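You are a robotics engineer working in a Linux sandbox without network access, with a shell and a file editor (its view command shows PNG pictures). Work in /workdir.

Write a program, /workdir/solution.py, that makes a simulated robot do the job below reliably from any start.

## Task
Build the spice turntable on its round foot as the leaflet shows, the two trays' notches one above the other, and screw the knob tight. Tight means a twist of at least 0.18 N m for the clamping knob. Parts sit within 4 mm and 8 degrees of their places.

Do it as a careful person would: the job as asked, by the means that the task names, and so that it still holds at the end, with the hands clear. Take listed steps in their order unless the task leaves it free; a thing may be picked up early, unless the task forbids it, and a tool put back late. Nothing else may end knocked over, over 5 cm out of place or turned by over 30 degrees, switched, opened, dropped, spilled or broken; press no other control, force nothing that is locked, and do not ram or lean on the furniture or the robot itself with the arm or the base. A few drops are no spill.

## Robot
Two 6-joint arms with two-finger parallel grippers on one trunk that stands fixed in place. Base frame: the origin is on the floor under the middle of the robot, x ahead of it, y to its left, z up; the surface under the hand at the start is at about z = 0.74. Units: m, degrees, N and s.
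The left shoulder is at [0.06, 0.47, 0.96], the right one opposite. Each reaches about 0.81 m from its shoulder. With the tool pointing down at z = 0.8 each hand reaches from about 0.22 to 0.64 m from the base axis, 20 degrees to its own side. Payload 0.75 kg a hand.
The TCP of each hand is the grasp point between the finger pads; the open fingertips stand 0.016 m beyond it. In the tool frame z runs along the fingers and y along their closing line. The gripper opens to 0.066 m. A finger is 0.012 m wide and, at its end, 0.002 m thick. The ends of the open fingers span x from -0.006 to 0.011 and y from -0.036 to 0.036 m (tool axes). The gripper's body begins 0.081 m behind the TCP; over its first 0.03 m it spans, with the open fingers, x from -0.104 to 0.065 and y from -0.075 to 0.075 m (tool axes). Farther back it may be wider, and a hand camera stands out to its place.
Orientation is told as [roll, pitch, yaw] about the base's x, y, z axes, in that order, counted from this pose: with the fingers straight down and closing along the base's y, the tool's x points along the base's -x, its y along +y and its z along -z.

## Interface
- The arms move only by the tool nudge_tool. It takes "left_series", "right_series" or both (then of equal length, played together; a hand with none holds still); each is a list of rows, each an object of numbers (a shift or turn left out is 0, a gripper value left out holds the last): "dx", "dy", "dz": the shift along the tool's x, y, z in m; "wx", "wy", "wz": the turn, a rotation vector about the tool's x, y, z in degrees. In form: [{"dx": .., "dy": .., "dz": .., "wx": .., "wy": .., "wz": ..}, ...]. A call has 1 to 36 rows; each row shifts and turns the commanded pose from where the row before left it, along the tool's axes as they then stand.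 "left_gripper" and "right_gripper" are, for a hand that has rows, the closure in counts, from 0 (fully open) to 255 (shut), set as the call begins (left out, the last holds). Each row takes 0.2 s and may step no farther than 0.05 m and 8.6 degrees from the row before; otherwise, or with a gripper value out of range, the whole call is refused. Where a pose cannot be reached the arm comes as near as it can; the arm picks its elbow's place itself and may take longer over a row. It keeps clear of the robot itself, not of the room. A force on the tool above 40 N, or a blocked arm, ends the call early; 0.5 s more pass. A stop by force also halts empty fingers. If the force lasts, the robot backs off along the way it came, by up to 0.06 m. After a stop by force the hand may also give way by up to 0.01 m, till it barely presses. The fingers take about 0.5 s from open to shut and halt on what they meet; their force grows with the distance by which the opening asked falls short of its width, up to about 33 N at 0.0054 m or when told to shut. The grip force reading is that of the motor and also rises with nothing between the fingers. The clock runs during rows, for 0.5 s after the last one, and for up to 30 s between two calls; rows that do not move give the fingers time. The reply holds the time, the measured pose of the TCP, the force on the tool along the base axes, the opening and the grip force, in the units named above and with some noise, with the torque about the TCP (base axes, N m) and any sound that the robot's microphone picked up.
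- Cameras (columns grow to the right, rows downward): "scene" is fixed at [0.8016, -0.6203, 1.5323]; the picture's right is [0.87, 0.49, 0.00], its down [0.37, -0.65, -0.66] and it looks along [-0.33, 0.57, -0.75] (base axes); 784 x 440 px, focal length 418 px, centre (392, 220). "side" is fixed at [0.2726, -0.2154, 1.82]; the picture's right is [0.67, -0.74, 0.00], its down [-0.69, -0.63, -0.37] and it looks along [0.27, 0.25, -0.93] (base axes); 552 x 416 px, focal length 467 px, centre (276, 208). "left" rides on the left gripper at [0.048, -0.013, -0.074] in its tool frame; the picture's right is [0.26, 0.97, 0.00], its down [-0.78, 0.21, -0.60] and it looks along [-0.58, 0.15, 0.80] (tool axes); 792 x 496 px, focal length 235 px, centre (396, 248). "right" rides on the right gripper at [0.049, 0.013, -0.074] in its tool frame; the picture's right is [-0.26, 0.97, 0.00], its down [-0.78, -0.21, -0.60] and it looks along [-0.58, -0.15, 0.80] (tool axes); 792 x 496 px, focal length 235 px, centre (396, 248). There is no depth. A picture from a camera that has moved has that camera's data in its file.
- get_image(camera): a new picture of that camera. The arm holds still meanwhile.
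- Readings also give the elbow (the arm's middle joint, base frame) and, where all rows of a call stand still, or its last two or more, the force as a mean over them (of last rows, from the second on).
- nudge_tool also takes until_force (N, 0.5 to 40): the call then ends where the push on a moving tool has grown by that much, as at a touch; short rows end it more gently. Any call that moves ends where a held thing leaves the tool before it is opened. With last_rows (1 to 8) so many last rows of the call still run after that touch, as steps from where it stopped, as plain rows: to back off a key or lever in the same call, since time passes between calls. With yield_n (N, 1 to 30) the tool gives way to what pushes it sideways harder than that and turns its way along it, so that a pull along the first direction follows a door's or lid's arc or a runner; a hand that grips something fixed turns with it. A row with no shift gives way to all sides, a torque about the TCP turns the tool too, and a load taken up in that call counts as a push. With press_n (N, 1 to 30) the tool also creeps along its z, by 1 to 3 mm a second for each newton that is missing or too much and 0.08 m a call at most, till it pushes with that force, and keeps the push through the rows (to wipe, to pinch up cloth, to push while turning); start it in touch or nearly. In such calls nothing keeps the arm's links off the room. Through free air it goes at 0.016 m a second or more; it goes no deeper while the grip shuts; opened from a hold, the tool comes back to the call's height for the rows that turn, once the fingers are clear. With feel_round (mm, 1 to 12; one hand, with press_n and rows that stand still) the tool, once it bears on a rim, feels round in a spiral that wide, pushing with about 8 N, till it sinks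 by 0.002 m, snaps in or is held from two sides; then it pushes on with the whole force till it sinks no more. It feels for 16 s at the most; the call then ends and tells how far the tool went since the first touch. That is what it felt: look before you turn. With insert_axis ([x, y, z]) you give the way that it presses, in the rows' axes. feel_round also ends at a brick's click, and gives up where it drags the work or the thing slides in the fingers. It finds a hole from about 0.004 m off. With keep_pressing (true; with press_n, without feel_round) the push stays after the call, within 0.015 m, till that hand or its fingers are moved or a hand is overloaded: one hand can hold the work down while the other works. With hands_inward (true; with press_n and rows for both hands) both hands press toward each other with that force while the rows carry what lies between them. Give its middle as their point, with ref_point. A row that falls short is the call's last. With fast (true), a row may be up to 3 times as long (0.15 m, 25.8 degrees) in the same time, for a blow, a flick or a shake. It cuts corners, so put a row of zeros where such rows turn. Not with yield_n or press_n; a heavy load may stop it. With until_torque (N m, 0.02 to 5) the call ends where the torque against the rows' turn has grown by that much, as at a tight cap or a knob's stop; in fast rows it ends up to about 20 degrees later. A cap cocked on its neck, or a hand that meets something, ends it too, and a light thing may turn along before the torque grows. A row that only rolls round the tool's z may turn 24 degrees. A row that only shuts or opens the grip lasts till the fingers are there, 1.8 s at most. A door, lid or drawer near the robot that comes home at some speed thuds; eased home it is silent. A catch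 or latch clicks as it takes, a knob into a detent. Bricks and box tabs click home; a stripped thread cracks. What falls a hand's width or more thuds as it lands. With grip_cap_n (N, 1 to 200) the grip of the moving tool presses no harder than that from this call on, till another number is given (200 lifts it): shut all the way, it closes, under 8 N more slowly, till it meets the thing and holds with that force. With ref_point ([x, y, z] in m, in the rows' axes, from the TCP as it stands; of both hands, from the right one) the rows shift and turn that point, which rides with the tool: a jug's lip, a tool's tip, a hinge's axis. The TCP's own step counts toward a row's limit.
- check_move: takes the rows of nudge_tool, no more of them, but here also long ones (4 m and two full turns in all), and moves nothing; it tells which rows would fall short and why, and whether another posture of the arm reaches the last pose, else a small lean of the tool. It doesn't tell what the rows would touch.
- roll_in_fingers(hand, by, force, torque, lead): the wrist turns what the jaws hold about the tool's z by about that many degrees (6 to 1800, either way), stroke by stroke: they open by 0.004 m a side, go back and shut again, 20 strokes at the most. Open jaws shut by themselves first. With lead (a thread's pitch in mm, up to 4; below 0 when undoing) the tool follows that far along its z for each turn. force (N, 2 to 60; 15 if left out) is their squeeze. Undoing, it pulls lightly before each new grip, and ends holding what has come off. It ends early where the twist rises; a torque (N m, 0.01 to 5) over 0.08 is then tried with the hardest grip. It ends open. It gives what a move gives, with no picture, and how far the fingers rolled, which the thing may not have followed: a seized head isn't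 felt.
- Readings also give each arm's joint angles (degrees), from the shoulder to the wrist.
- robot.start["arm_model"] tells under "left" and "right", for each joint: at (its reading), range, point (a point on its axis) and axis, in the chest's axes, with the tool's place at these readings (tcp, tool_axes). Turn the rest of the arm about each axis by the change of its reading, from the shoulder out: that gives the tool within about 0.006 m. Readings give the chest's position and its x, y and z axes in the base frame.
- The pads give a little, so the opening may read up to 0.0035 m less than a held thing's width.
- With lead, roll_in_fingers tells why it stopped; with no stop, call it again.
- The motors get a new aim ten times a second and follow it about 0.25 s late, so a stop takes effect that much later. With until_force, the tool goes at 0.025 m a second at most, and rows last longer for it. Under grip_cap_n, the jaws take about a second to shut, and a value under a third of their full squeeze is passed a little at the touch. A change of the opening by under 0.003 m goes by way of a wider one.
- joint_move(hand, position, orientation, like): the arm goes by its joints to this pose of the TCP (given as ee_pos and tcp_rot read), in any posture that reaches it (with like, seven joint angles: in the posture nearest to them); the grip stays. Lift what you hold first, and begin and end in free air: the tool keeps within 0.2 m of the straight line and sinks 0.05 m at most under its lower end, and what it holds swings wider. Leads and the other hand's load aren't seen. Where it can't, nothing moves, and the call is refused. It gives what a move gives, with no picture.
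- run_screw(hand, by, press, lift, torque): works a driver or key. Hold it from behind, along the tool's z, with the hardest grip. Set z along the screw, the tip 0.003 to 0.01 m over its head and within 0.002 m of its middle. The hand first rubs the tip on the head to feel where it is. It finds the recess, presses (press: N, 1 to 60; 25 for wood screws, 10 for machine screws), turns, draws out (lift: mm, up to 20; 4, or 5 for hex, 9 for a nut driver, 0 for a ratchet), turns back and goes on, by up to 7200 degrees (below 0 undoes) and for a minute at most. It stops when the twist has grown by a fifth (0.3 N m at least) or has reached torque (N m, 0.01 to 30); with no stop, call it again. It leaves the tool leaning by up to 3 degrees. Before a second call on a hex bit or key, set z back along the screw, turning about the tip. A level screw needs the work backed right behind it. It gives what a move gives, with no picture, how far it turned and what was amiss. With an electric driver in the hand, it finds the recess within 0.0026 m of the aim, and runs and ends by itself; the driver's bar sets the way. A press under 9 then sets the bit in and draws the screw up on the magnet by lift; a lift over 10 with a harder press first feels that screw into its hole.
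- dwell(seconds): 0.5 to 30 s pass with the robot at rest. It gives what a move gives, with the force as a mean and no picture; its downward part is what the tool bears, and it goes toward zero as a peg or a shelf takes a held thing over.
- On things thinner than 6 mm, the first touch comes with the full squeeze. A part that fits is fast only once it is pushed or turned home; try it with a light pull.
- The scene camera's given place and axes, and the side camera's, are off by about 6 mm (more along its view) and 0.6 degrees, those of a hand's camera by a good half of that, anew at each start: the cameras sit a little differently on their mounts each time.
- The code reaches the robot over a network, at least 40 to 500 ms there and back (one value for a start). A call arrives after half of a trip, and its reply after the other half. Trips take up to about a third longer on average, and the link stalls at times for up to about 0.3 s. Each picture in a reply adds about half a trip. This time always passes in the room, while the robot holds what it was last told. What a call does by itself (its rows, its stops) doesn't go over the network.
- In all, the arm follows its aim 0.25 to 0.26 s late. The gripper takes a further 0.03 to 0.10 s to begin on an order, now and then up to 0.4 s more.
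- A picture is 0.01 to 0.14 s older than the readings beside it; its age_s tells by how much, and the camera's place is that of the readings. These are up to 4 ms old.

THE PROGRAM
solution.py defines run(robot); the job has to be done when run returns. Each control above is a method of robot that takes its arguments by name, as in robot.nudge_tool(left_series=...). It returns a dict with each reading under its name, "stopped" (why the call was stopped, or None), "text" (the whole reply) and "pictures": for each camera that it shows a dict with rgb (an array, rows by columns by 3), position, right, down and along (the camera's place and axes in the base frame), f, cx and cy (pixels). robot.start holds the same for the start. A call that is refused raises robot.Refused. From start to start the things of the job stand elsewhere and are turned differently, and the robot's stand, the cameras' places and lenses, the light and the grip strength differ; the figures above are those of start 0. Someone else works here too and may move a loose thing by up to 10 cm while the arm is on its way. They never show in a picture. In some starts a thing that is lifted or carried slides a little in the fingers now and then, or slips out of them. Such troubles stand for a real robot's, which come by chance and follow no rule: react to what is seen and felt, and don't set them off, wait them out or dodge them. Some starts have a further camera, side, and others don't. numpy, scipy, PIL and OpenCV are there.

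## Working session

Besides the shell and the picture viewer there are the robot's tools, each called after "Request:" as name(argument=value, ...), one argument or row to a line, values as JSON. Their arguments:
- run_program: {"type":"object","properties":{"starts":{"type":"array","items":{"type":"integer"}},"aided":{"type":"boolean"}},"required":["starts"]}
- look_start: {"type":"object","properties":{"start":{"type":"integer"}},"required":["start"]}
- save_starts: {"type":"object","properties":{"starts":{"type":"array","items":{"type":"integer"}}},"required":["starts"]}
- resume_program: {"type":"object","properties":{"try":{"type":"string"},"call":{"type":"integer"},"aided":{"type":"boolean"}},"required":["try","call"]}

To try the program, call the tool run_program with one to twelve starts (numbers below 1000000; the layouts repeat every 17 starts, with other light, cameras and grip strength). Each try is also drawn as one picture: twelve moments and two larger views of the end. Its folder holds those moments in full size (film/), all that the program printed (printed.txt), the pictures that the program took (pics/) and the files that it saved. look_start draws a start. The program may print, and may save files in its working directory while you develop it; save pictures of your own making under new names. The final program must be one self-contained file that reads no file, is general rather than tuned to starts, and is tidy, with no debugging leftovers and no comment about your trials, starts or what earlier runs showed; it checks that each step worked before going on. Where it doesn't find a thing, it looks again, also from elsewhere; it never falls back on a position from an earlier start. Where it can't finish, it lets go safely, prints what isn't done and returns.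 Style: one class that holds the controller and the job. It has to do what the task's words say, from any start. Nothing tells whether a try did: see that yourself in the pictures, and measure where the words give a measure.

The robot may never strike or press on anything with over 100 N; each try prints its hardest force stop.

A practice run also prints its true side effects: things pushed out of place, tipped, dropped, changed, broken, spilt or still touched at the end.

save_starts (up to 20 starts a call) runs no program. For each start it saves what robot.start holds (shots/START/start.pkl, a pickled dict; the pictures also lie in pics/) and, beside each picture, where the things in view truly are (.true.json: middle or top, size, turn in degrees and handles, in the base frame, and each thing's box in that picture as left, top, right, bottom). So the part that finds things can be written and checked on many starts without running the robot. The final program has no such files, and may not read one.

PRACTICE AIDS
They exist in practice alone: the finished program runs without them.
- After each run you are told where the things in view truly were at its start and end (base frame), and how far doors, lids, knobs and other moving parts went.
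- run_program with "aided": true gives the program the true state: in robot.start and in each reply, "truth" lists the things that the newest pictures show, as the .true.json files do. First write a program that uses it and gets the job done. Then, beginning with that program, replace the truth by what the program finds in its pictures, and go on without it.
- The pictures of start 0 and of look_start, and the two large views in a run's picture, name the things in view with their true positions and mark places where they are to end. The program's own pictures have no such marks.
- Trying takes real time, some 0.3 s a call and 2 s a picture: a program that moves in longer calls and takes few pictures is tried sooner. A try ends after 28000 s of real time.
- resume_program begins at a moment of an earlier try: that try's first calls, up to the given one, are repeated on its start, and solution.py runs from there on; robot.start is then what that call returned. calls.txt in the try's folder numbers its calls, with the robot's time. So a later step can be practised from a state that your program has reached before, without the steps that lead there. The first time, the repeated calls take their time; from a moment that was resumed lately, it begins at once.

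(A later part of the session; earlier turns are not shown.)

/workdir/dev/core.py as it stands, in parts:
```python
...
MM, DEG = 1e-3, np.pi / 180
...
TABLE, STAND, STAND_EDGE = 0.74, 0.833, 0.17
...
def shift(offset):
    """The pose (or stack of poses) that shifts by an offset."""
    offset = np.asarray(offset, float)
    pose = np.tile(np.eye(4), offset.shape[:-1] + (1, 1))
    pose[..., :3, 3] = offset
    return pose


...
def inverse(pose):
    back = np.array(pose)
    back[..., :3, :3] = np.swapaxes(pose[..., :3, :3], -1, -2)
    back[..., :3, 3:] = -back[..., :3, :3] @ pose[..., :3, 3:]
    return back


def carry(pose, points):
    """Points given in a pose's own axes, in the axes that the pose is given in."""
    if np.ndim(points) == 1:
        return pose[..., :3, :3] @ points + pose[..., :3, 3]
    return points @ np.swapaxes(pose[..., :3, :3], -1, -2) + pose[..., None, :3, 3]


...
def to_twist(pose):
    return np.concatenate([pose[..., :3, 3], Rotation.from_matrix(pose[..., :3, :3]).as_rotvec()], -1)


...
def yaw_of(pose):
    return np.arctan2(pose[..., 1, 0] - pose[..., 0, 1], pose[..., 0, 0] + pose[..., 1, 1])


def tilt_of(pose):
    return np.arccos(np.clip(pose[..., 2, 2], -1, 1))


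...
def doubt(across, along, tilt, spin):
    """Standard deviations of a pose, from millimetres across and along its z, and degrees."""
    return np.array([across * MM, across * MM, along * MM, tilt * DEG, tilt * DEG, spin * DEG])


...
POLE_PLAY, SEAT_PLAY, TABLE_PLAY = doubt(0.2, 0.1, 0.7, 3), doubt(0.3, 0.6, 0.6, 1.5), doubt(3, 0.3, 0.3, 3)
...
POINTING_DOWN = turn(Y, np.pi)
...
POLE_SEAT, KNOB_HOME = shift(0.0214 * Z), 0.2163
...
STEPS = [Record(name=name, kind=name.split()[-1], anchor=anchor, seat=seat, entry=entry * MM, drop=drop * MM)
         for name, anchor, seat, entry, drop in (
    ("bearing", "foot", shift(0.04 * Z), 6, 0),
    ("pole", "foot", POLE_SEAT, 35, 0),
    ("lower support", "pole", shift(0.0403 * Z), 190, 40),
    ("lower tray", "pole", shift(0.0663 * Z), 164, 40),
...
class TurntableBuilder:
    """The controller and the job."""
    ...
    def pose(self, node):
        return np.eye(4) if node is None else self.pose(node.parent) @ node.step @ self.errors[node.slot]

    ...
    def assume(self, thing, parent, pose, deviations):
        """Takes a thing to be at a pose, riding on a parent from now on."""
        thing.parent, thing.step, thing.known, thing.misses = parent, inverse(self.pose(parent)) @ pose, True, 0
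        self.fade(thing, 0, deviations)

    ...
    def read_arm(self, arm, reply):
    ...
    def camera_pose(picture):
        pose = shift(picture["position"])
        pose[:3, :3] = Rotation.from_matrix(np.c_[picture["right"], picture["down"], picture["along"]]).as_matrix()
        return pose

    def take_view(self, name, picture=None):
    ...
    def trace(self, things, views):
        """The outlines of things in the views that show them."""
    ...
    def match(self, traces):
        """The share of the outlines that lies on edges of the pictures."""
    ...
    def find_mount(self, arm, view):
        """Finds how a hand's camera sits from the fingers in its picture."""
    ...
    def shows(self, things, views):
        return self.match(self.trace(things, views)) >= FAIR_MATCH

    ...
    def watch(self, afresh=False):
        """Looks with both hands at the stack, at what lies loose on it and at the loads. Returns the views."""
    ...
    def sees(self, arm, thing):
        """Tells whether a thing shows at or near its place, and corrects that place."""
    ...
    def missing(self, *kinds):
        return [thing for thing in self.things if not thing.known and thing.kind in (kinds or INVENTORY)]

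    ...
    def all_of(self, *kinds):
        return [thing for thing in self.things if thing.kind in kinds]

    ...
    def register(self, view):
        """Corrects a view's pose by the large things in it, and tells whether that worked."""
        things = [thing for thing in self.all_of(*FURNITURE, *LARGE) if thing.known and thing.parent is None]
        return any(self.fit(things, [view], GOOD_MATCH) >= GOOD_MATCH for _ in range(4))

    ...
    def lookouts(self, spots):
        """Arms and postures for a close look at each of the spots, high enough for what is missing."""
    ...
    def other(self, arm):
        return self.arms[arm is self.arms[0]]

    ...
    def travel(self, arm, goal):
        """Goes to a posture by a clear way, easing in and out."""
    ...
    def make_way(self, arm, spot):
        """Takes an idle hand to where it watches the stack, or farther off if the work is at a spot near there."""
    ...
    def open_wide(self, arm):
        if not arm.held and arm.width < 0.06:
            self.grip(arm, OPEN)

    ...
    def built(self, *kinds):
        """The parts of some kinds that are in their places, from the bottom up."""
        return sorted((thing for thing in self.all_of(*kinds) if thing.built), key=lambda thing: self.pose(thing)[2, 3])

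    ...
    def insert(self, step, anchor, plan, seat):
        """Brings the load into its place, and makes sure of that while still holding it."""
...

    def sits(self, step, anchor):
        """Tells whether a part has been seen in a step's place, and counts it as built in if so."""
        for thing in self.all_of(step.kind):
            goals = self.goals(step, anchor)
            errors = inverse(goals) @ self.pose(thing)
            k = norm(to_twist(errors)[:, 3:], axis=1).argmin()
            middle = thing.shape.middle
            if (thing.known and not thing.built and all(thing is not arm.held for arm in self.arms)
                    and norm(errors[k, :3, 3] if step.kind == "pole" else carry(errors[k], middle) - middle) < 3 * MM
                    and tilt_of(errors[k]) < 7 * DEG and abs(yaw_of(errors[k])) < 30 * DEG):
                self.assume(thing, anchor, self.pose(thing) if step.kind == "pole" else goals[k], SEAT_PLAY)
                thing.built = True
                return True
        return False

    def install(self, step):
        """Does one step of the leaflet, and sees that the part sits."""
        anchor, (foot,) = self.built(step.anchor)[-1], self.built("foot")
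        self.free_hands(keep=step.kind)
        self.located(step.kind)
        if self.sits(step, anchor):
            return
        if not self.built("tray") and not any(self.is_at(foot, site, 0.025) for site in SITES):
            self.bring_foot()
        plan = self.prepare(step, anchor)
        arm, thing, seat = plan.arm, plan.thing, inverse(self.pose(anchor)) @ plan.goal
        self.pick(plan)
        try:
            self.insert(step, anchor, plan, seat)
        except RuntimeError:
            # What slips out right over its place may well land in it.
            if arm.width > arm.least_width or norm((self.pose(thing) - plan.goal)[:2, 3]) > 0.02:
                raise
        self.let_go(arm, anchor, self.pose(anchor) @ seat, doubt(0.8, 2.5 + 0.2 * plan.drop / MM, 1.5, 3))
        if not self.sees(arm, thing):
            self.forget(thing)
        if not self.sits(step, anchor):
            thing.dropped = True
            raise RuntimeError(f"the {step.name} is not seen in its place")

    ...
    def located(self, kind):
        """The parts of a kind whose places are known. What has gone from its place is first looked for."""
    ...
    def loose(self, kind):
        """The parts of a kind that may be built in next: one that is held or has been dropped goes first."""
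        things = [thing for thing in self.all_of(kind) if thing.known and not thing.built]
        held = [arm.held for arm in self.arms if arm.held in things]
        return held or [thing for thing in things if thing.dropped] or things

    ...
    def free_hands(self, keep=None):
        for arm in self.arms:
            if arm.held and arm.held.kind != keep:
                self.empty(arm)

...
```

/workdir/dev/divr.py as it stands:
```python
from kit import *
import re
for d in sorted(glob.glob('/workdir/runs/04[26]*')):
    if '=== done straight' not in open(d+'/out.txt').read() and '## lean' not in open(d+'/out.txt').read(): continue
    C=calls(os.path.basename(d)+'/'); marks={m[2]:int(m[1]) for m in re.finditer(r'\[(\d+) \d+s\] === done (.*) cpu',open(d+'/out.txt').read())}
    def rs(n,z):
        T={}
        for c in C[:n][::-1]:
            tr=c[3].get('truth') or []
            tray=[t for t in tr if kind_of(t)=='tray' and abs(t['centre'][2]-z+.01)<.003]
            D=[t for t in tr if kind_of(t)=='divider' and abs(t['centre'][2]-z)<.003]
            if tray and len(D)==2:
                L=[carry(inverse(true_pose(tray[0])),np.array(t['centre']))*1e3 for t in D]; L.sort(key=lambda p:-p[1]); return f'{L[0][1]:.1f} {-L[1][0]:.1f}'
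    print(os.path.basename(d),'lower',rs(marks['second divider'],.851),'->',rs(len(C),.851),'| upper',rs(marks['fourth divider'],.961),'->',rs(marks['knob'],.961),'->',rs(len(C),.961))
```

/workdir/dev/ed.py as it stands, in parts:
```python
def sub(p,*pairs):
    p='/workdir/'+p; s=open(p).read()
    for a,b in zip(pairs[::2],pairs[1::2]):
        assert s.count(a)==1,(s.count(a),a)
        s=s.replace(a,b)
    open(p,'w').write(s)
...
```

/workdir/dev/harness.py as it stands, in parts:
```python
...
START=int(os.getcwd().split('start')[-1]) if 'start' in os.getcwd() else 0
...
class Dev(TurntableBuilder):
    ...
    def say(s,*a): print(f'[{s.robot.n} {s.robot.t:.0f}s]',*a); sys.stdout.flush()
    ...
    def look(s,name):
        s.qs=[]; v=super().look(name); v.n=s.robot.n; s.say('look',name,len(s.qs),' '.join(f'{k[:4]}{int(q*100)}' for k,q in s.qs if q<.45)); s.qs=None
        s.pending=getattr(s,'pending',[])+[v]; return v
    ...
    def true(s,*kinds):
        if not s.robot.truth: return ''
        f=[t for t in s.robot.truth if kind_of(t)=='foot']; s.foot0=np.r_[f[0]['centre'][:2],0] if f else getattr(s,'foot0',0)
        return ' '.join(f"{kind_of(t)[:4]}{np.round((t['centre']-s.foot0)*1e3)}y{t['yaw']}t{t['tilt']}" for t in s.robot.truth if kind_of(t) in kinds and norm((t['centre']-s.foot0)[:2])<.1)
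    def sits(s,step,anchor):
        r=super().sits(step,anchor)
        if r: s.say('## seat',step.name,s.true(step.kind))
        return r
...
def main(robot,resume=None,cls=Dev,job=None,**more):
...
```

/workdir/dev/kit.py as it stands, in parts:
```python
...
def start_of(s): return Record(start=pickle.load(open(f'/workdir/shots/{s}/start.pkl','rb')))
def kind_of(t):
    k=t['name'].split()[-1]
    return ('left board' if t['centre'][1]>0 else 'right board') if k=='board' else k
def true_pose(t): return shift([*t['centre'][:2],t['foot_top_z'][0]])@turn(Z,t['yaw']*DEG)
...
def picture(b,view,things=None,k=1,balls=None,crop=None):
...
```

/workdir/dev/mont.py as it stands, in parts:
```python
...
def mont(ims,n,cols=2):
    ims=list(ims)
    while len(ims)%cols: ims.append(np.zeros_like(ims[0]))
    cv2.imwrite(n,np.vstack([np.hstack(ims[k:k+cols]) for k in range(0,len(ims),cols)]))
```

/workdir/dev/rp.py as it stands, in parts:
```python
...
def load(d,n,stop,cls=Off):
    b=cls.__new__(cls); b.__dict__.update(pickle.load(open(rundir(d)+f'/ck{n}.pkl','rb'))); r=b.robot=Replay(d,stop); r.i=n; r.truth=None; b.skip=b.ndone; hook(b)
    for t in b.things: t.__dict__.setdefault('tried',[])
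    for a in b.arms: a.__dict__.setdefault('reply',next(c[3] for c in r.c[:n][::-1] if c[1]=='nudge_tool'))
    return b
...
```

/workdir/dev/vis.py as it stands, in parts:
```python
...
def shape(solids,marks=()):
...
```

```bash
cd /workdir; ls runs/049_start205/pics | grep png | sort -n | sed -n 58,84p | tr '\n' ' '; cat runs/049_start205/pics/207_left.json; cat dev/pole16.py | head -40; sed -n 1,117p src/30_image.py
```

```text
197_right.png 201_left.png 202_right.png 207_left.png 210_left.png 216_left.png 218_left.png 219_right.png 221_left.png 222_right.png 230_left.png 231_right.png 234_left.png 235_right.png 244_right.png 246_right.png 247_scene.png 248_side.png 250_left.png 252_left.png 254_left.png 257_left.png 259_right.png 261_right.png 263_right.png 265_right.png 266_scene.png {"position": [0.3676, 0.243, 0.8794], "right": [0.9833, -0.002, -0.1821], "down": [0.1666, -0.3941, 0.9038], "along": [-0.0736, -0.9191, -0.3872], "f": 235.4, "cx": 396.0, "cy": 248.0, "age_s": 0.027}import sys; sys.path.insert(0,'/workdir/dev')
from rp import *
from refind import D
def true_pole():
    sh=shape_of('pole'); out=[]
    # from a run in which it was found
    b=pickle.load(open(glob.glob('/workdir/runs/045_start33/ck1[0-2]*')[0],'rb'))
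    o=Off.__new__(Off); o.__dict__.update(b); t=o.all_of('pole')[0]; return o.pose(t)
def prep(d,last=26):
    d+='/'; ck=min(int(f.split('ck')[-1][:-4]) for f in glob.glob(rundir(d)+'/ck*'))
    b=load(d,ck,None,D); b.verbose=False; b.robot.truth=b.robot.start.get('truth'); w=b.missing(); V=views_of(b,ck+1,ck+2)
    TurntableBuilder.study(b,w,V); V+=views_of(b,ck+3,last); TurntableBuilder.study(b,w,V); return b,[v for v in V if v.good]
if __name__=='__main__':
  P=true_pole(); print(P)
  for d in sys.argv[1:]:
    b,V=prep(d); t=b.all_of('pole')[0]; print(d,'found',t.known); t.known=False
    for v in V: b.mask(v)
    H=b.ground_heights('pole',None); area=table_top(V); mid=carry(P,t.shape.middle)
    ch=cv2.GaussianBlur(over_ground(lambda v:clutter(v,'pole'),V,H)*area,(0,0),t.shape.breadth/3/CELL)**4; ch/=ch.sum()
    print(' area',value_at(area,mid),'chance within 2cm',ch[norm(GROUND-mid[:2],axis=2)<.02].sum())
    q=b.try_out(t,P,doubt(40,40,8,10),V,np.inf); Q=t.fitted; print(' fit',q,[np.ravel(likeness(V,'pole',Q[None],bl*MM)) for bl in (1.2,3)])
    for v in V:
        px,dp=project(v,carry(Q,np.outer(np.linspace(.06,.19,8),Z)))
        if 0: print('   ',v.name,np.round(dp.mean(),2),sample(v.tints,px[None])[0].mean(0),np.ravel(likeness([v],'pole',Q[None],3*MM)))
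    for k in range(5):
        C=b.candidates('pole',V,H,area,True,0); print(' cand',[(carry(c,t.shape.middle),round(float(likeness(V,'pole',c[None],1.2*MM)[0][0]),3),round(float(value_at(area,carry(c,t.shape.middle))),2)) for c in C])
# ---------------------------------------------------------------- edges in pictures

def project(view, points):
    """Pixels and depths of points."""
    local = (points - view.pose[:3, 3]) @ view.pose[:3, :3]
    return local[..., :2] / np.maximum(local[..., 2:], MM) * view.focal + view.centre, local[..., 2]


def in_picture(view, pixels, depth):
    rows, columns = view.image.shape[:2]
    across, down = pixels[..., 0], pixels[..., 1]
    return (depth > 4 * MM) & (across > 3) & (across < columns - 4) & (down > 3) & (down < rows - 4)


def sample(image, pixels):
    """The image's values at an array of pixels with three axes."""
    return cv2.remap(image, pixels.astype(np.float32), None, cv2.INTER_LINEAR, borderMode=cv2.BORDER_REPLICATE)


def hidden(eye, points, blockers):
    """Which points lie behind one of the blockers (shape, pose), seen from the eye."""
    result = np.zeros(len(points), bool)
    far, rays = norm(points - eye, axis=1), unit(points - eye)
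    for shape, pose in blockers:
        middle = carry(pose, shape.middle) - eye
        miss = norm(rays * np.clip(rays @ middle, 0, far)[:, None] - middle, axis=1)
        near = np.flatnonzero(~result & (miss < shape.radius))
        if len(near):
            back = inverse(pose)
            own_eye, own = carry(back, eye), carry(back, points[near])
            front = shape.normals @ own_eye > shape.levels
            corners = shape.faces[front] - own_eye
            walls = unit(np.cross(corners, np.roll(corners, -1, 1))).astype(np.float32)
            hit = own @ shape.normals[front].T < shape.levels[front] - 0.3 * MM
            for k in range(4):
                hit &= (own - own_eye).astype(np.float32) @ walls[:, k].T <= 1e-7
            result[near] = hit.any(1)
    return result


def behind_balls(eye, points, balls):
    rays, offsets = unit(points - eye), balls[:, :3] - eye
    along = np.clip(rays @ offsets.T, 0, None)
    hit = np.sum(offsets ** 2, 1) - along ** 2 < balls[:, 3] ** 2
    return (hit & (along < norm(points - eye, axis=1)[:, None])).any(1)


def showing_edges(shape, eye):
    """The edges that can show to an eye in the shape's axes, and which of all lie on its rim."""
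    facing = np.einsum("ijk,ik->ij", shape.sides, unit(eye - shape.start))
    rim = (facing[:, 0] > 0) != (facing[:, 1] > 0)
    return np.flatnonzero(rim | shape.mark | (shape.sharp & (facing.min(1) > 0.08))), rim


def outline(view, shape, pose, blockers, most=420):
    """Points spread along the visible edges of a shape, with the edges' normals in the picture."""
    eye = view.pose[:3, 3]
    edges, rim = showing_edges(shape, carry(inverse(pose), eye))
    first = project(view, carry(pose, shape.start[edges]))
    last = project(view, carry(pose, shape.start[edges] + shape.step[edges]))
    shown = (in_picture(view, *first) | in_picture(view, *last)) & (np.minimum(first[1], last[1]) > 4 * MM)
    edges, runs = edges[shown], (last[0] - first[0])[shown]
    lengths = norm(runs, axis=1)
    gap, ends = max(2.5, lengths.sum() / most), np.cumsum(lengths)
    marks = np.arange(gap / 2, lengths.sum() - 1e-6, gap)
    which = np.searchsorted(ends, marks)
    part = 1 - (ends[which] - marks) / lengths[which]
    local = shape.start[edges[which]] + part[:, None] * shape.step[edges[which]]
    points = carry(pose, local)
    keep = in_picture(view, *project(view, points)) & ~behind_balls(eye, points, view.balls)
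    keep[keep] = ~hidden(eye, points[keep], blockers)
    which = which[keep]
    return Record(local=local[keep], normal=unit(runs[which])[:, ::-1] * (1, -1), rim=rim[edges[which]], gap=gap)


def seek_edges(view, pixels, normals, spread):
    """How far along each normal the likeliest edge lies, and how clear it is (0 to 1)."""
    steps = np.arange(-int(2.5 * spread + 3), int(2.5 * spread + 3) + 1)
    lines = pixels[:, None] + steps[:, None] * normals[:, None]
    aside = 1.2 * normals[:, None, ::-1] * (1, -1)
    left, middle, right = (sample(view.image, lines + k * aside) for k in (-1, 0, 1))
    profile = (left + middle + right) / 3
    slope = np.sqrt(np.mean((profile[:, 2:] - profile[:, :-2]) ** 2, 2))
    askew = np.sqrt(np.mean((right - left) ** 2, 2))[:, 2:-2]
    before, here, after, steps = slope[:, :-2], slope[:, 1:-1], slope[:, 2:], steps[2:-2]
    clear = here / (2.5 + 0.035 * profile[:, 2:-2].mean(2))
    peaks = (here >= before) & (here > after) & (clear > 0.7) & (askew < here)
    score = peaks * np.sqrt(np.minimum(clear, 8)) * np.exp(-0.5 * (steps / spread) ** 2)
    best = np.arange(len(pixels)), score.argmax(1)
    curve = np.minimum(before[best] - 2 * here[best] + after[best], -1e-6)
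    offsets = steps[best[1]] + np.clip(0.5 * (before[best] - after[best]) / curve, -0.5, 0.5)
    return offsets, np.clip(clear[best] / 2, 0, 1) * peaks[best]


def edge_field(view, scale):
    """Where the picture, shrunk by a scale, has edges: their normals with the angle doubled."""
    if scale not in view.fields:
        image = cv2.resize(view.image, None, fx=1 / scale, fy=1 / scale, interpolation=cv2.INTER_AREA)
        across, down = cv2.Sobel(image, -1, 1, 0) / 4, cv2.Sobel(image, -1, 0, 1) / 4
        xx, yy, xy = (across * across).mean(2), (down * down).mean(2), (across * down).mean(2)
        field = np.dstack([xx - yy, 2 * xy]) / (xx + yy + (5 + 0.07 * image.mean(2)) ** 2)[..., None]
        view.fields[scale] = cv2.GaussianBlur(field, (0, 0), 1.2)
    return view.fields[scale]


def doubled(normals):
    return np.stack([normals[..., 0] ** 2 - normals[..., 1] ** 2, 2 * normals[..., 0] * normals[..., 1]], -1)


def pixel_slopes(view, points):
    """Pixels and depths of points, and how the pixels follow a small twist of the points."""
    pixels, depth = project(view, points)
    axes = view.pose[:3, :3].T
    slopes = (view.focal * axes[:2] - (pixels - view.centre)[..., None] * axes[2]) / depth[:, None, None]
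    return pixels, depth, np.concatenate([slopes, np.cross(points[:, None], slopes)], 2)
```

```bash
cd /workdir/dev; cat > s205.py <<'E'
from harness import *
import harness
D='/workdir/runs/049_start205/pics/'
class Fake:
    n=0;t=0;truth=None
    def __init__(s): s.start=start_of(205).start
    def get_image(s,camera): return {'pictures':{camera:s.pic[camera]}}
    pic={}
class B(Dev):
    def flush(s): pass
def setpic(b,n,name,width):
    p=json.load(open(f'{D}{n:03d}_{name}.json')); p['rgb']=cv2.imread(f'{D}{n:03d}_{name}.png')[...,::-1]; b.robot.pic[name]=p; b.robot.n=n
    arm=b.arms[name=='right']; tool=b.camera_pose(p)@inverse(b.cameras[name].step)
    R=(tool@inverse(POINTING_DOWN))[:3,:3]
    b.read_arm(arm,{**arm.reply,name+'_ee_pos':tool[:3,3],name+'_tcp_rot':Rotation.from_matrix(R).as_euler('xyz',degrees=True),name+'_width':width})
    return arm
def prep():
    b=B(Fake()); T={}
    for f in glob.glob('/workdir/shots/205/pics/*.true.json'):
        j=json.load(open(f)); 
        for t in (j['things'] if isinstance(j,dict) else j): T[t['name'],tuple(t['centre'])]=t
    for t in T.values():
        k=kind_of(t)
        if k in('left board','right board','tray','divider','tube') or k=='support' and t['centre'][1]<0: b.assume(b.missing(k)[0],None,true_pose(t),doubt(1,.5,.2,.7))
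    for n,name in((5,'left'),(7,'right')): b.find_mount(setpic(b,n,name,.066),b.take_view(name))
    b.say=lambda *a:0
    for n,name in((12,'left'),(14,'left'),(17,'left'),(19,'left'),(22,'right'),(24,'right'),(27,'right'),(29,'right')):
        setpic(b,n,name,.066); print(b.register(b.take_view(name)),end=' '); b.look(name)
    foot,=b.missing('foot'); b.assume(foot,None,shift((.296,-.0325,TABLE)),doubt(1,.3,.1,.1)); foot.built=True
    be,=b.missing('bearing'); b.assume(be,foot,b.pose(foot)@STEPS[0].seat,SEAT_PLAY); be.built=True
    po,=b.missing('pole'); b.assume(po,foot,b.pose(foot)@POLE_SEAT,SEAT_PLAY); po.built=True
    del b.say
    return b
if __name__=='__main__':
    b=prep(); po,=b.built('pole')
    setpic(b,230,'left',.047); setpic(b,231,'right',.066); b.watch(afresh=True)
    setpic(b,234,'left',.066); setpic(b,235,'right',.066)
    th=b.missing('support')[0]; st=STEPS[2]; S=pickle.dumps(b.__dict__)
    for seed in range(8):
        b.__dict__=pickle.loads(S); b.random=np.random.default_rng(seed); th=b.missing('support')[0]; po,=b.built('pole')
        b.assume(th,po,b.pose(po)@st.seat,doubt(.8,2.5+.2*30,1.5,3)); ok=b.sees(b.arms[0],th)
        print('SEES',ok,np.round(to_twist(inverse(b.pose(po)@st.seat)@b.pose(th))/U,1),b.sits(st,po))
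    mont([picture(b,b.take_view(n),k=3,crop=(b.pose(th)[:3,3],500,500)) for n in('left','right')],'/workdir/v/m.jpg',2)
E
export OMP_NUM_THREADS=1; time python3 s205.py 2>&1 | tail -50
```

```text
[231 0s]   fit stack 0  [0. 0. 0. 0. 0. 0.]
[231 0s]   heading 30.2 66
[235 0s] look left 4 
[235 0s] look right 9 divi19 divi43
[235 0s]   fit stack 82  [-0.   0.9  0.2  1.3  0.5 -0. ]
[235 0s]   fit support 68 [67, 68] [-1.3 -1.6  0.7  0.3 -0.2  0.1]
[235 0s] ## seat lower support 
SEES True [-1.2 -1.3  0.7  0.3 -0.1  0.1] True
[235 0s] look left 4 
[235 0s] look right 9 divi19 divi43
[235 0s]   fit stack 82  [-0.   0.9  0.2  1.3  0.5 -0. ]
[235 0s]   fit support 67 [67, 68] [-1.3 -1.6  0.7  0.3 -0.2  0.1]
[235 0s] ## seat lower support 
SEES True [-1.1 -1.3  0.7  0.3 -0.1  0.1] True
[235 0s] look left 4 
[235 0s] look right 9 divi19 divi43
[235 0s]   fit stack 81  [-0.   0.8  0.2  1.3  0.5 -0. ]
[235 0s]   fit support 68 [67, 68] [-1.3 -1.5  0.7  0.3 -0.2  0.1]
[235 0s] ## seat lower support 
SEES True [-1.1 -1.3  0.7  0.3 -0.1  0.1] True
[235 0s] look left 4 
[235 0s] look right 9 divi19 divi43
[235 0s]   fit stack 82  [-0.   0.9  0.2  1.3  0.5 -0. ]
[235 0s]   fit support 68 [67, 68] [-1.3 -1.6  0.7  0.3 -0.2  0.1]
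[235 0s] ## seat lower support 
SEES True [-1.2 -1.3  0.7  0.3 -0.1  0.1] True
[235 0s] look left 4 
[235 0s] look right 9 divi19 divi43
[235 0s]   fit stack 82  [-0.   0.8  0.2  1.3  0.5 -0. ]
[235 0s]   fit support 68 [67, 68] [-1.3 -1.6  0.7  0.3 -0.2  0.1]
[235 0s] ## seat lower support 
SEES True [-1.1 -1.3  0.7  0.3 -0.1  0.1] True
[235 0s] look left 4 
[235 0s] look right 9 divi19 divi43
[235 0s]   fit stack 82  [-0.   0.8  0.2  1.3  0.5 -0. ]
[235 0s]   fit support 68 [67, 68] [-1.3 -1.6  0.7  0.3 -0.2  0.1]
[235 0s] ## seat lower support 
SEES True [-1.1 -1.3  0.7  0.3 -0.1  0.1] True
[235 0s] look left 4 
[235 0s] look right 9 divi19 divi43
[235 0s]   fit stack 82  [-0.   0.9  0.2  1.3  0.5 -0. ]
[235 0s]   fit support 68 [67, 68] [-1.3 -1.6  0.7  0.3 -0.2  0.1]
[235 0s] ## seat lower support 
SEES True [-1.2 -1.3  0.7  0.3 -0.1  0.1] True
[235 0s] look left 4 
[235 0s] look right 9 divi19 divi43
[235 0s]   fit stack 82  [-0.   0.9  0.2  1.3  0.5 -0. ]
[235 0s]   fit support 0 [20, 67] [-0.  0.  0.  0.  0.  0.]
[235 0s] ## seat lower support 
SEES False [ 0. -0.  0. -0. -0. -0.] True
real	0m8.731s
user	0m8.304s
sys	0m0.417s
```

View /workdir/v/m.jpg

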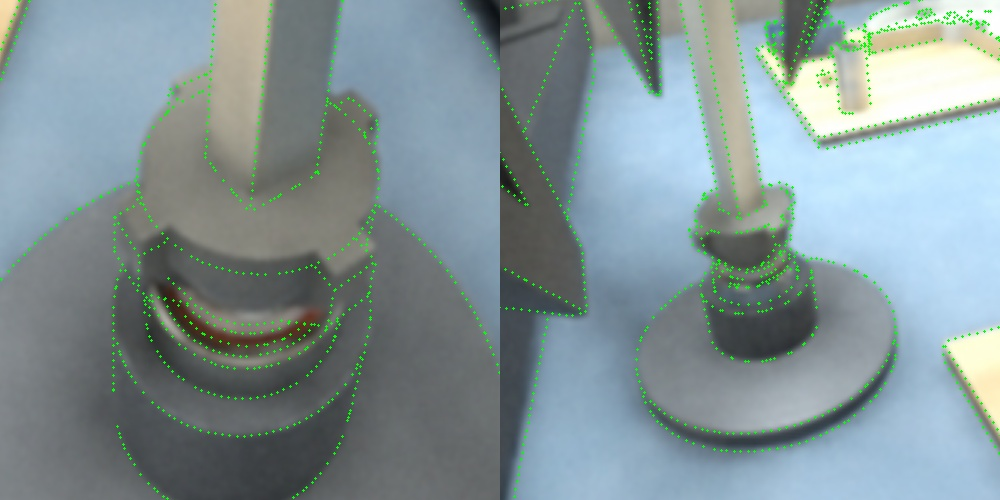

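```bash
cd /workdir; export OMP_NUM_THREADS=1; cp dev/core.py dev/fallback_049.py; python3 - <<'E'
import sys,re; sys.path.insert(0,'dev')
from ed import sub
s=open('src/70_stack.py').read()
old=s[s.index('    def sits(self, step, anchor):'):s.index('    def install(self, step):')]
new='''    def unplaced(self, step, anchor):
        """The parts of a step's kind that are neither held nor built in, each with the goal it is turned most like."""
        goals, held = self.goals(step, anchor), [arm.held for arm in self.arms]
        return [(thing, goals[norm(to_twist(inverse(goals) @ self.pose(thing))[:, 3:], axis=1).argmin()])
                for thing in self.all_of(step.kind) if not thing.built and thing not in held]

    def sits(self, step, anchor):
        """Tells whether a part has been seen in a step's place, and counts it as built in if so."""
        for thing, goal in self.unplaced(step, anchor):
            error, middle = inverse(goal) @ self.pose(thing), thing.shape.middle * (step.kind != "pole")
            if (thing.known and norm((carry(error, middle) - middle) * (0.55, 0.55, 1)) < 3 * MM
                    and tilt_of(error) < 7 * DEG and abs(yaw_of(error)) < 30 * DEG):
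                self.assume(thing, anchor, self.pose(thing) if step.kind == "pole" else goal, SEAT_PLAY)
                thing.built = True
                return True
        return False

    def sits_after_all(self, step, anchor):
        """Looks from other sides at a step's place if a part was last seen over it. Tells whether it sits there."""
        for thing, goal in self.unplaced(step, anchor):
            seat, spot = inverse(self.pose(anchor)) @ goal, carry(goal, thing.shape.middle)
            parent, last, known, misses = thing.parent, self.pose(thing), thing.known, thing.misses
            if norm((carry(last, thing.shape.middle) - spot)[:2]) > 0.012:
                continue
            self.assume(thing, parent, last, SEAT_PLAY)
            with suppress(RuntimeError):
                for arm, posture in self.lookouts([spot]):
                    self.make_way(self.other(arm), spot)
                    self.travel(arm, posture)
                    self.open_wide(arm)
                    self.assume(thing, anchor, self.pose(anchor) @ seat, doubt(1.5, 3, 1.5, 3))
                    if self.shows([thing], self.watch(afresh=True)) and self.sits(step, anchor):
                        return True
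                    self.assume(thing, parent, last, SEAT_PLAY)
            thing.known, thing.misses = known, misses
        return False

'''
sub('src/70_stack.py',old,new,'''        self.free_hands(keep=step.kind)
        self.located(step.kind)
''','''        self.free_hands(keep=step.kind)
        if self.sits_after_all(step, anchor):
            return
        self.located(step.kind)
''')
E
./build.sh; grep -n "class Record" -A8 src/10_geometry.py; ls runs | head -8; for d in runs/00[1-4]*; do echo $d; ls $d/pics | grep png | tr '\n' ' '; done; ls v | head -50 | tr '\n' ' '
```

```text
002_start0
003_start0
004_start0
005_start0
005_start11
005_start2
006_start11
006_start19
runs/002_start0
000_left.png 000_right.png 000_scene.png 000_side.png 007_left.png 010_left.png 013_left.png 017_left.png 020_left.png runs/003_start0
000_left.png 000_right.png 000_scene.png 000_side.png 002_left.png 004_left.png 007_left.png 009_left.png 011_left.png 014_left.png 016_left.png 019_right.png 021_right.png 023_right.png 026_right.png 028_right.png 030_right.png 033_right.png 076_right.png 079_right.png 081_right.png 084_right.png 088_right.png runs/004_start0
000_left.png 000_right.png 000_scene.png 000_side.png 002_left.png 004_left.png 007_left.png 009_left.png 012_left.png 014_left.png 017_left.png 019_left.png 022_left.png 024_left.png 027_left.png 029_left.png 032_left.png 034_left.png 036_left.png 039_left.png 042_left.png 044_left.png 046_left.png 049_left.png 051_left.png 054_left.png 056_left.png 059_left.png 061_left.png 063_left.png 066_left.png 068_right.png 071_right.png 073_right.png 075_right.png 078_right.png a.png area_045_start118.png area_045_start135.png area_045_start33.png area_045_start67.png b.png c.png lay.png lay1.png lay2.png m.jpg m2.jpg scenes0.png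 scenes1.png scenes2.png 
```

```bash
cd /workdir; grep -n "Record" src/10_geometry.py | head -3; cd dev; python3 - <<'E'
import cv2,glob
from mont import mont
fs=sorted(glob.glob('/workdir/runs/002_start0/pics/0[012][0-9]_left.png'))[1:]
mont([cv2.resize(cv2.imread(f)[::-1,::-1],(480,300),interpolation=cv2.INTER_AREA) for f in fs],'/workdir/v/m.jpg',3); print(fs)
E
```

```text
11:from types import SimpleNamespace as Record
['/workdir/runs/002_start0/pics/007_left.png', '/workdir/runs/002_start0/pics/010_left.png', '/workdir/runs/002_start0/pics/013_left.png', '/workdir/runs/002_start0/pics/017_left.png', '/workdir/runs/002_start0/pics/020_left.png']
```

View /workdir/v/m.jpg

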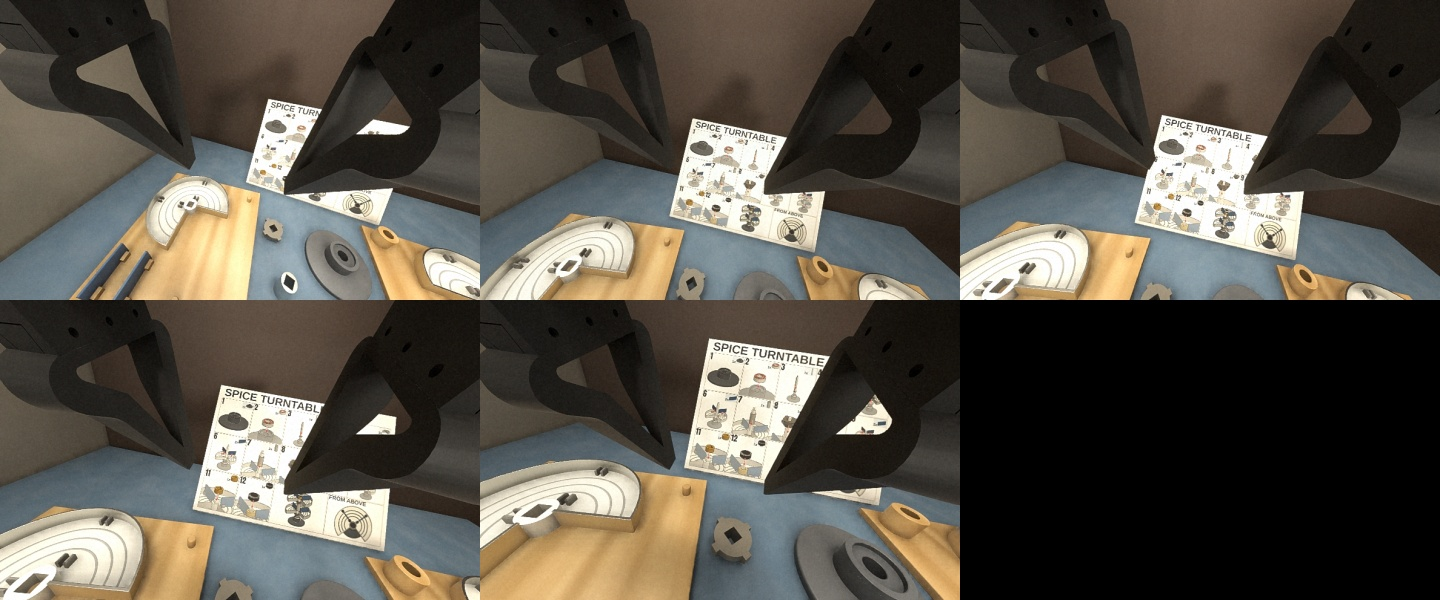

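```bash
cd /workdir; cat > solution.py <<'E'
import sys;sys.path.insert(0,'/workdir/dev')
from harness import *
class T(Dev):
    probing=None
    def probe(s,step,anchor,thing,label):
        keep=thing.parent,inverse(s.pose(thing.parent))@s.pose(thing),thing.known,thing.built
        thing.built=False
        if label=='ABSENT': s.assume(thing,anchor,s.goals(step,anchor)[0],SEAT_PLAY)
        s.probing=label,thing; s.sits_after_all(step,anchor); s.probing=None
        s.assume(thing,keep[0],s.pose(keep[0])@keep[1],SEAT_PLAY if keep[0] else doubt(2,.3,.3,2)); thing.known,thing.built=keep[2:]
    def shows(s,things,views):
        r=super().shows(things,views)
        if s.probing: s.say('## probe',s.probing[0],things[0].kind,int(100*s.match(s.trace(things,views))),np.round(to_twist(s.errors[things[0].slot])/U,1))
        return r
    def sits(s,step,anchor):
        r=TurntableBuilder.sits(s,step,anchor)
        if s.probing: s.say('## probe says',s.probing[0],r); s.probing[1].built=False; return False
        return r
    def install(s,step):
        anchor=s.built(step.anchor)[-1]; s.tested=getattr(s,'tested',[])
        if START!=208 and step.name not in s.tested and s.loose(step.kind) and not any(a.held for a in s.arms):
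            s.tested.append(step.name); s.probe(step,anchor,s.loose(step.kind)[0],'ABSENT')
        before=s.built(step.kind); super().install(step)
        if START!=208: s.probe(step,anchor,[t for t in s.built(step.kind) if t not in before][0],'THERE')
def run(robot): main(robot,cls=T,most_troubles=6)
E
```

```text
(no output)
```

Request:
run_program(
  starts=[205,208,210],
  aided=true,
)

```text
start 205: the program ran to its end; ended at 1690 s after 983 calls; force stops 0; side effects: none; picture: runs/051_start205/film.png
truly, at the start (base frame, m): turntable foot middle [0.552, 0.083, 0.763], turned 155.0 degrees; ball bearing middle [0.339, 0.049, 0.748], turned 129.0 degrees; turntable pole middle [0.602, -0.083, 0.867], turned -58.0 degrees; tray support middle [0.358, 0.137, 0.753], turned -141.0 degrees; tray divider middle [0.426, 0.412, 0.771], turned 1.0 degrees; tray divider middle [0.425, 0.467, 0.771], turned 1.0 degrees; turntable tray middle [0.592, 0.391, 0.765], turned -89.0 degrees; spacer tube middle [0.428, 0.248, 0.782], turned 100.0 degrees; tray support middle [0.67, -0.157, 0.765], turned -72.0 degrees; tray divider middle [0.43, -0.285, 0.771], turned 0.0 degrees; tray divider middle [0.43, -0.34, 0.771], turned 0.0 degrees; turntable tray middle [0.673, -0.352, 0.765], turned -15.0 degrees; top collar middle [0.42, -0.008, 0.748], turned -18.0 degrees; clamping knob middle [0.511, -0.062, 0.757], turned -130.0 degrees; parts board middle [0.543, 0.355, 0.754], turned -89.0 degrees; parts board middle [0.545, -0.225, 0.764], turned -90.0 degrees
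truly, at the end (base frame, m): turntable foot middle [0.308, -0.028, 0.763], turned 161.0 degrees; ball bearing middle [0.308, -0.028, 0.788], turned -41.0 degrees; turntable pole middle [0.307, -0.028, 0.877], turned 103.0 degrees; tray support middle [0.307, -0.028, 0.815], turned -75.0 degrees; tray divider middle [0.251, -0.045, 0.961], turned 17.0 degrees; tray divider middle [0.248, -0.045, 0.851], turned 15.0 degrees; turntable tray middle [0.307, -0.028, 0.951], turned 107.0 degrees; spacer tube middle [0.307, -0.028, 0.882], turned -166.0 degrees; tray support middle [0.307, -0.028, 0.925], turned 15.0 degrees; tray divider middle [0.324, -0.087, 0.851], turned -75.0 degrees; tray divider middle [0.325, -0.085, 0.961], turned 107.0 degrees; turntable tray middle [0.307, -0.028, 0.841], turned 105.0 degrees; top collar middle [0.307, -0.029, 0.97], turned -166.0 degrees; clamping knob middle [0.307, -0.028, 0.99], turned 96.0 degrees; parts board middle [0.542, 0.356, 0.754], turned -89.0 degrees; parts board middle [0.545, -0.224, 0.764], turned -90.0 degrees

start 208: the program ran to its end; ended at 986 s after 736 calls; force stops 0; side effects: none; picture: runs/051_start208/film.png
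truly, at the start (base frame, m): turntable foot middle [0.618, 0.066, 0.763], turned 46.0 degrees; ball bearing middle [0.465, 0.01, 0.748], turned -135.0 degrees; turntable pole middle [0.596, -0.092, 0.867], turned 83.0 degrees; tray support middle [0.384, 0.2, 0.753], turned -55.0 degrees; tray divider middle [0.48, 0.405, 0.771], turned 0.0 degrees; tray divider middle [0.48, 0.46, 0.771], turned 0.0 degrees; turntable tray middle [0.645, 0.38, 0.765], turned -90.0 degrees; spacer tube middle [0.449, 0.364, 0.782], turned -158.0 degrees; tray support middle [0.429, 0.085, 0.753], turned 92.0 degrees; tray divider middle [0.477, -0.279, 0.771], turned 3.0 degrees; tray divider middle [0.479, -0.334, 0.771], turned 3.0 degrees; turntable tray middle [0.64, -0.246, 0.765], turned -177.0 degrees; top collar middle [0.374, -0.28, 0.748], turned 80.0 degrees; clamping knob middle [0.422, -0.416, 0.752], turned 1.0 degrees; parts board middle [0.589, -0.213, 0.764], turned -87.0 degrees; parts board middle [0.595, 0.345, 0.754], turned -90.0 degrees
truly, at the end (base frame, m): turntable foot middle [0.31, -0.035, 0.763], turned 59.0 degrees; ball bearing middle [0.309, -0.035, 0.788], turned 111.0 degrees; turntable pole middle [0.309, -0.035, 0.877], turned 155.0 degrees; tray support middle [0.309, -0.035, 0.815], turned -114.0 degrees; tray divider middle [0.254, -0.013, 0.96], turned -21.0 degrees; tray divider middle [0.288, -0.089, 0.96], turned -112.0 degrees; turntable tray middle [0.309, -0.035, 0.841], turned 66.0 degrees; spacer tube middle [0.309, -0.035, 0.882], turned 156.0 degrees; tray support middle [0.309, -0.035, 0.925], turned 67.0 degrees; tray divider middle [0.254, -0.01, 0.851], turned -24.0 degrees; tray divider middle [0.286, -0.087, 0.851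], turned 66.0 degrees; turntable tray middle [0.309, -0.035, 0.951], turned 69.0 degrees; top collar middle [0.309, -0.035, 0.97], turned -114.0 degrees; clamping knob middle [0.309, -0.035, 0.989], turned -123.0 degrees; parts board middle [0.595, 0.345, 0.754], turned -90.0 degrees; parts board middle [0.589, -0.215, 0.764], turned -87.0 degrees

start 210: the program ran to its end; ended at 1417 s after 863 calls; force stops 0; side effects: none; picture: runs/051_start210/film.png
truly, at the start (base frame, m): turntable foot middle [0.438, 0.045, 0.763], turned -21.0 degrees; ball bearing middle [0.487, 0.224, 0.76], turned -9.0 degrees; turntable pole middle [0.539, -0.139, 0.867], turned -9.0 degrees; tray support middle [0.667, 0.13, 0.753], turned 11.0 degrees; tray divider middle [0.437, 0.393, 0.771], turned 4.0 degrees; tray divider middle [0.432, 0.448, 0.771], turned 4.0 degrees; turntable tray middle [0.648, 0.447, 0.765], turned -62.0 degrees; spacer tube middle [0.662, 0.219, 0.782], turned -114.0 degrees; tray support middle [0.59, -0.035, 0.753], turned 90.0 degrees; tray divider middle [0.48, -0.285, 0.771], turned 0.0 degrees; tray divider middle [0.48, -0.34, 0.771], turned 0.0 degrees; turntable tray middle [0.721, -0.315, 0.765], turned -165.0 degrees; top collar middle [0.392, -0.311, 0.748], turned 52.0 degrees; clamping knob middle [0.61, -0.123, 0.764], turned -78.0 degrees; parts board middle [0.595, -0.225, 0.764], turned -90.0 degrees; parts board middle [0.556, 0.342, 0.754], turned -86.0 degrees
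truly, at the end (base frame, m): turntable foot middle [0.306, -0.03, 0.763], turned -19.0 degrees; ball bearing middle [0.306, -0.03, 0.788], turned 4.0 degrees; turntable pole middle [0.305, -0.03, 0.877], turned -175.0 degrees; tray support middle [0.305, -0.03, 0.925], turned 98.0 degrees; tray divider middle [0.244, -0.038, 0.851], turned 7.0 degrees; tray divider middle [0.314, -0.088, 0.961], turned 98.0 degrees; turntable tray middle [0.305, -0.03, 0.841], turned 97.0 degrees; spacer tube middle [0.305, -0.031, 0.882], turned 6.0 degrees; tray support middle [0.305, -0.03, 0.815], turned -174.0 degrees; tray divider middle [0.246, -0.039, 0.961], turned -172.0 degrees; tray divider middle [0.312, -0.091, 0.851], turned -83.0 degrees; turntable tray middle [0.305, -0.03, 0.951], turned 99.0 degrees; top collar middle [0.305, -0.031, 0.97], turned -85.0 degrees; clamping knob middle [0.305, -0.031, 0.99], turned -68.0 degrees; parts board middle [0.556, 0.34, 0.754], turned -85.0 degrees; parts board middle [0.595, -0.225, 0.764], turned -90.0 degrees
```

```bash
cd /workdir; cp dev/fallback_049.py solution.py; for d in runs/051_start205 runs/051_start210; do echo $d; grep -E "## probe|TROUBLE|CRASH" $d/out.txt | sed 's/^\[[0-9]* [0-9]*s\] ## probe //; s/  */ /g; s/\[ /[/' | awk '/^says/{printf " => %s", $3; next}{printf "\n%s", $0}' | cut -c1-90 | paste - - ; done; cd dev; sed -i 's#runs/04\[26\]\*#runs/051*#' divr.py; python3 divr.py
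```

```text
runs/051_start205
	ABSENT bearing 56 [-0.4 -0.8 -14.2 -0.2 1.1 0.7] => False
ABSENT bearing 44 [-1.2 -0.2 -14. -1.9 3.8 0.1]	THERE bearing 62 [-0.2 -0.5 -0.1 -0.8 -0.5 0.5] => True
THERE bearing 57 [0.7 -0.4 0.3 -1.1 -1.6 1.2] => True	ABSENT pole 5 [0. 0. 0. 0. 0. 0.]
ABSENT pole 11 [0. 0. 0. 0. 0. 0.]	THERE pole 72 [-0.7 0. 1.6 -0.6 -0.3 3.2] => True
THERE pole 74 [-0.6 0.1 1.4 -0.3 0.1 3. ] => True	ABSENT support 12 [0. 0. 0. 0. 0. 0.]
ABSENT support 14 [0. 0. 0. 0. 0. 0.]	THERE support 71 [0.5 -0.4 -0.1 -0.3 -0.3 -0.5] => True
THERE support 68 [0.4 -0.3 -0.1 -0.2 0.4 -0.8] => True	ABSENT tray 5 [0. 0. 0. 0. 0. 0.]
ABSENT tray 9 [0. 0. 0. 0. 0. 0.]	[284 545s] ### TROUBLE the tray has not gone in ['install', 'install', 'insert', 'thread',
THERE tray 71 [0.5 -0. 0.1 -0.2 0.1 0.3] => True	THERE tray 75 [0.4 0.3 0.5 -0.3 0.1 -0.6] => True
ABSENT divider 10 [0. 0. 0. 0. 0. 0.]	ABSENT divider 5 [0. 0. 0. 0. 0. 0.]
[356 641s] ### TROUBLE the divider has not gone in ['install', 'install', 'insert', 'check	THERE divider 65 [-1. 0.6 -0.2 1.2 -0.6 -0. ] => True
THERE divider 79 [-0.7 -0.8 -1.2 -2.7 -2.1 -1.5] => True	ABSENT divider 8 [0. 0. 0. 0. 0. 0.]
ABSENT divider 19 [0. 0. 0. 0. 0. 0.]	[441 752s] ### TROUBLE the divider is not seen in the hand ['install', 'install', 'pick']
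[442 755s] ### TROUBLE the right arm was stopped in row 1 (right hand): the held thing lef	THERE divider 71 [0.2 0.2 -0.4 -0.4 1.3 0.2] => True
THERE divider 71 [1.6 -0.6 0.7 -2.3 -1.2 0.6] => True	ABSENT tube 4 [0. 0. 0. 0. 0. 0.]
ABSENT tube 11 [0. 0. 0. 0. 0. 0.]	THERE tube 71 [0.5 0.2 0.8 0.9 -0. -1.5] => True
THERE tube 65 [0.6 0.2 1.2 0.4 -0.4 -0.3] => True	ABSENT support 10 [0. 0. 0. 0. 0. 0.]
ABSENT support 10 [0. 0. 0. 0. 0. 0.]	THERE support 71 [0.1 -0.9 0.1 -0.9 0. -0.4] => True
THERE support 73 [-0.7 -0.5 -0.1 0.2 -0. -0.2] => True	ABSENT tray 8 [0. 0. 0. 0. 0. 0.]
ABSENT tray 5 [0. 0. 0. 0. 0. 0.]	THERE tray 69 [0.1 -0. 0.3 -0.3 -0.4 0.5] => True
THERE tray 68 [0.5 0.7 0.6 -0.6 -0.1 0.7] => True	ABSENT divider 6 [0. 0. 0. 0. 0. 0.]
ABSENT divider 1 [0. 0. 0. 0. 0. 0.]	THERE divider 76 [1. -0.5 -0.4 0. -0.5 1.1] => True
THERE divider 78 [0.1 -2.6 -1.3 -5.3 -1.1 -0.7] => True	ABSENT divider 6 [0. 0. 0. 0. 0. 0.]
ABSENT divider 14 [0. 0. 0. 0. 0. 0.]	THERE divider 72 [-0.8 0.8 0.2 1.2 -0.3 0.9] => True
THERE divider 78 [-0.6 0.9 0.4 2.2 0. 0.3] => True	ABSENT collar 11 [0. 0. 0. 0. 0. 0.]
ABSENT collar 14 [0. 0. 0. 0. 0. 0.]	THERE collar 77 [-0.5 0.6 1. 3.9 1.1 -0.7] => True
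THERE collar 80 [-0.2 -1.1 0. 0.9 0.4 1. ] => True	ABSENT knob 8 [0. 0. 0. 0. 0. 0.]
ABSENT knob 7 [0. 0. 0. 0. 0. 0.]	THERE knob 72 [0.7 -0.1 -1.5 -0.6 -0.4 0.3] => True
THERE knob 68 [0.2 -1.3 -0.7 -0.8 -0.1 -0.8] => True	
runs/051_start210
	ABSENT bearing 45 [2.1 1.4 -9.8 1.1 -0.5 2.7] => False
ABSENT bearing 54 [0.2 0.4 -14.5 -0.7 0.7 1.5] => False	THERE bearing 79 [0. 1.1 -0.2 1.1 -0.5 0.6] => True
THERE bearing 63 [-0.1 1.1 -0.4 1.8 0.4 2.3] => True	ABSENT pole 10 [0. 0. 0. 0. 0. 0.]
ABSENT pole 12 [0. 0. 0. 0. 0. 0.]	THERE pole 75 [0. 0.4 1.4 0.1 -0.1 0.8] => True
THERE pole 78 [-0.2 -0.2 0.8 -0.3 0. 0.6] => True	ABSENT support 13 [0. 0. 0. 0. 0. 0.]
ABSENT support 12 [0. 0. 0. 0. 0. 0.]	THERE support 77 [0.7 -0.6 -0.3 -0.3 0. -0.3] => True
THERE support 76 [0.3 -0.4 0. 0. 0.2 -0.8] => True	ABSENT tray 5 [0. 0. 0. 0. 0. 0.]
ABSENT tray 8 [0. 0. 0. 0. 0. 0.]	THERE tray 76 [-0.4 0.2 -0.1 0. 0.2 -0.1] => True
THERE tray 70 [-0.6 -0.1 -0. -0.2 -0.3 -0.2] => True	ABSENT divider 11 [0. 0. 0. 0. 0. 0.]
ABSENT divider 20 [0. 0. 0. 0. 0. 0.]	[268 448s] ### TROUBLE the divider has not gone in ['install', 'install', 'insert', 'check
THERE divider 79 [-0.8 0.1 1.3 1.3 -0.8 -0.8] => True	THERE divider 75 [-1. 0.4 1. 1.9 -0. -0.6] => True
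ABSENT divider 8 [0. 0. 0. 0. 0. 0.]	ABSENT divider 8 [0. 0. 0. 0. 0. 0.]
[364 574s] ### TROUBLE the second divider is not seen in its place ['install', 'install']	THERE divider 72 [0.4 0.2 -0.1 -0.3 0.9 0.4] => True
THERE divider 78 [0.2 -1. -1.8 0.5 1.2 -0.6] => True	ABSENT tube 5 [0. 0. 0. 0. 0. 0.]
ABSENT tube 10 [0. 0. 0. 0. 0. 0.]	THERE tube 71 [0.5 -0.5 0.9 -0.3 -0.5 -0.8] => True
THERE tube 81 [-0.1 -0.8 0.3 -0.3 -0.2 -2. ] => True	ABSENT support 7 [0. 0. 0. 0. 0. 0.]
ABSENT support 13 [0. 0. 0. 0. 0. 0.]	THERE support 75 [0.4 0.3 0.2 0.3 0.4 1. ] => True
THERE support 77 [0.5 0.5 -0. 0.1 -0. 0.3] => True	ABSENT tray 7 [0. 0. 0. 0. 0. 0.]
ABSENT tray 5 [0. 0. 0. 0. 0. 0.]	THERE tray 81 [0.6 0.3 -0. -0.4 -0.3 -1.4] => True
THERE tray 69 [0.6 -0.5 -0.2 -0.1 -0.2 -0.9] => True	ABSENT divider 6 [0. 0. 0. 0. 0. 0.]
ABSENT divider 14 [0. 0. 0. 0. 0. 0.]	THERE divider 79 [-0.6 -1.7 0.4 -1.6 0.3 -1. ] => True
THERE divider 78 [-0. -1.3 0.4 -1.7 -0.1 0.2] => True	ABSENT divider 6 [0. 0. 0. 0. 0. 0.]
ABSENT divider 4 [0. 0. 0. 0. 0. 0.]	THERE divider 86 [-0.4 -0.7 0.5 -1.2 -0.2 0.4] => True
THERE divider 77 [-0.9 0.1 0.8 -0.3 -0.4 -0.6] => True	ABSENT collar 26 [0. 0. 0. 0. 0. 0.]
ABSENT collar 23 [0. 0. 0. 0. 0. 0.]	[624 1043s] ### TROUBLE the right arm was stopped in row 11 (right hand): the held thing l
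THERE collar 87 [0.5 -0.3 0.5 0.1 0. -0.5] => True	THERE collar 79 [0.7 -0.7 0.3 -0.4 1.4 -0.8] => True
ABSENT knob 5 [0. 0. 0. 0. 0. 0.]	ABSENT knob 9 [0. 0. 0. 0. 0. 0.]
THERE knob 80 [-0.2 0.1 -1. 0.7 1. -2.1] => True	THERE knob 80 [-0.2 0.1 -1.1 -0.1 1.3 -1.2] => True
051_start205 lower 61.6 61.9 -> 61.4 61.4 | upper 60.5 61.3 -> 59.9 60.4 -> 58.5 59.8
051_start208 lower 61.3 61.7 -> 60.4 56.9 | upper 61.7 61.8 -> 61.8 60.8 -> 59.2 57.9
051_start210 lower 61.9 61.3 -> 61.5 61.4 | upper 60.7 61.6 -> 60.4 61.7 -> 59.7 58.7
```

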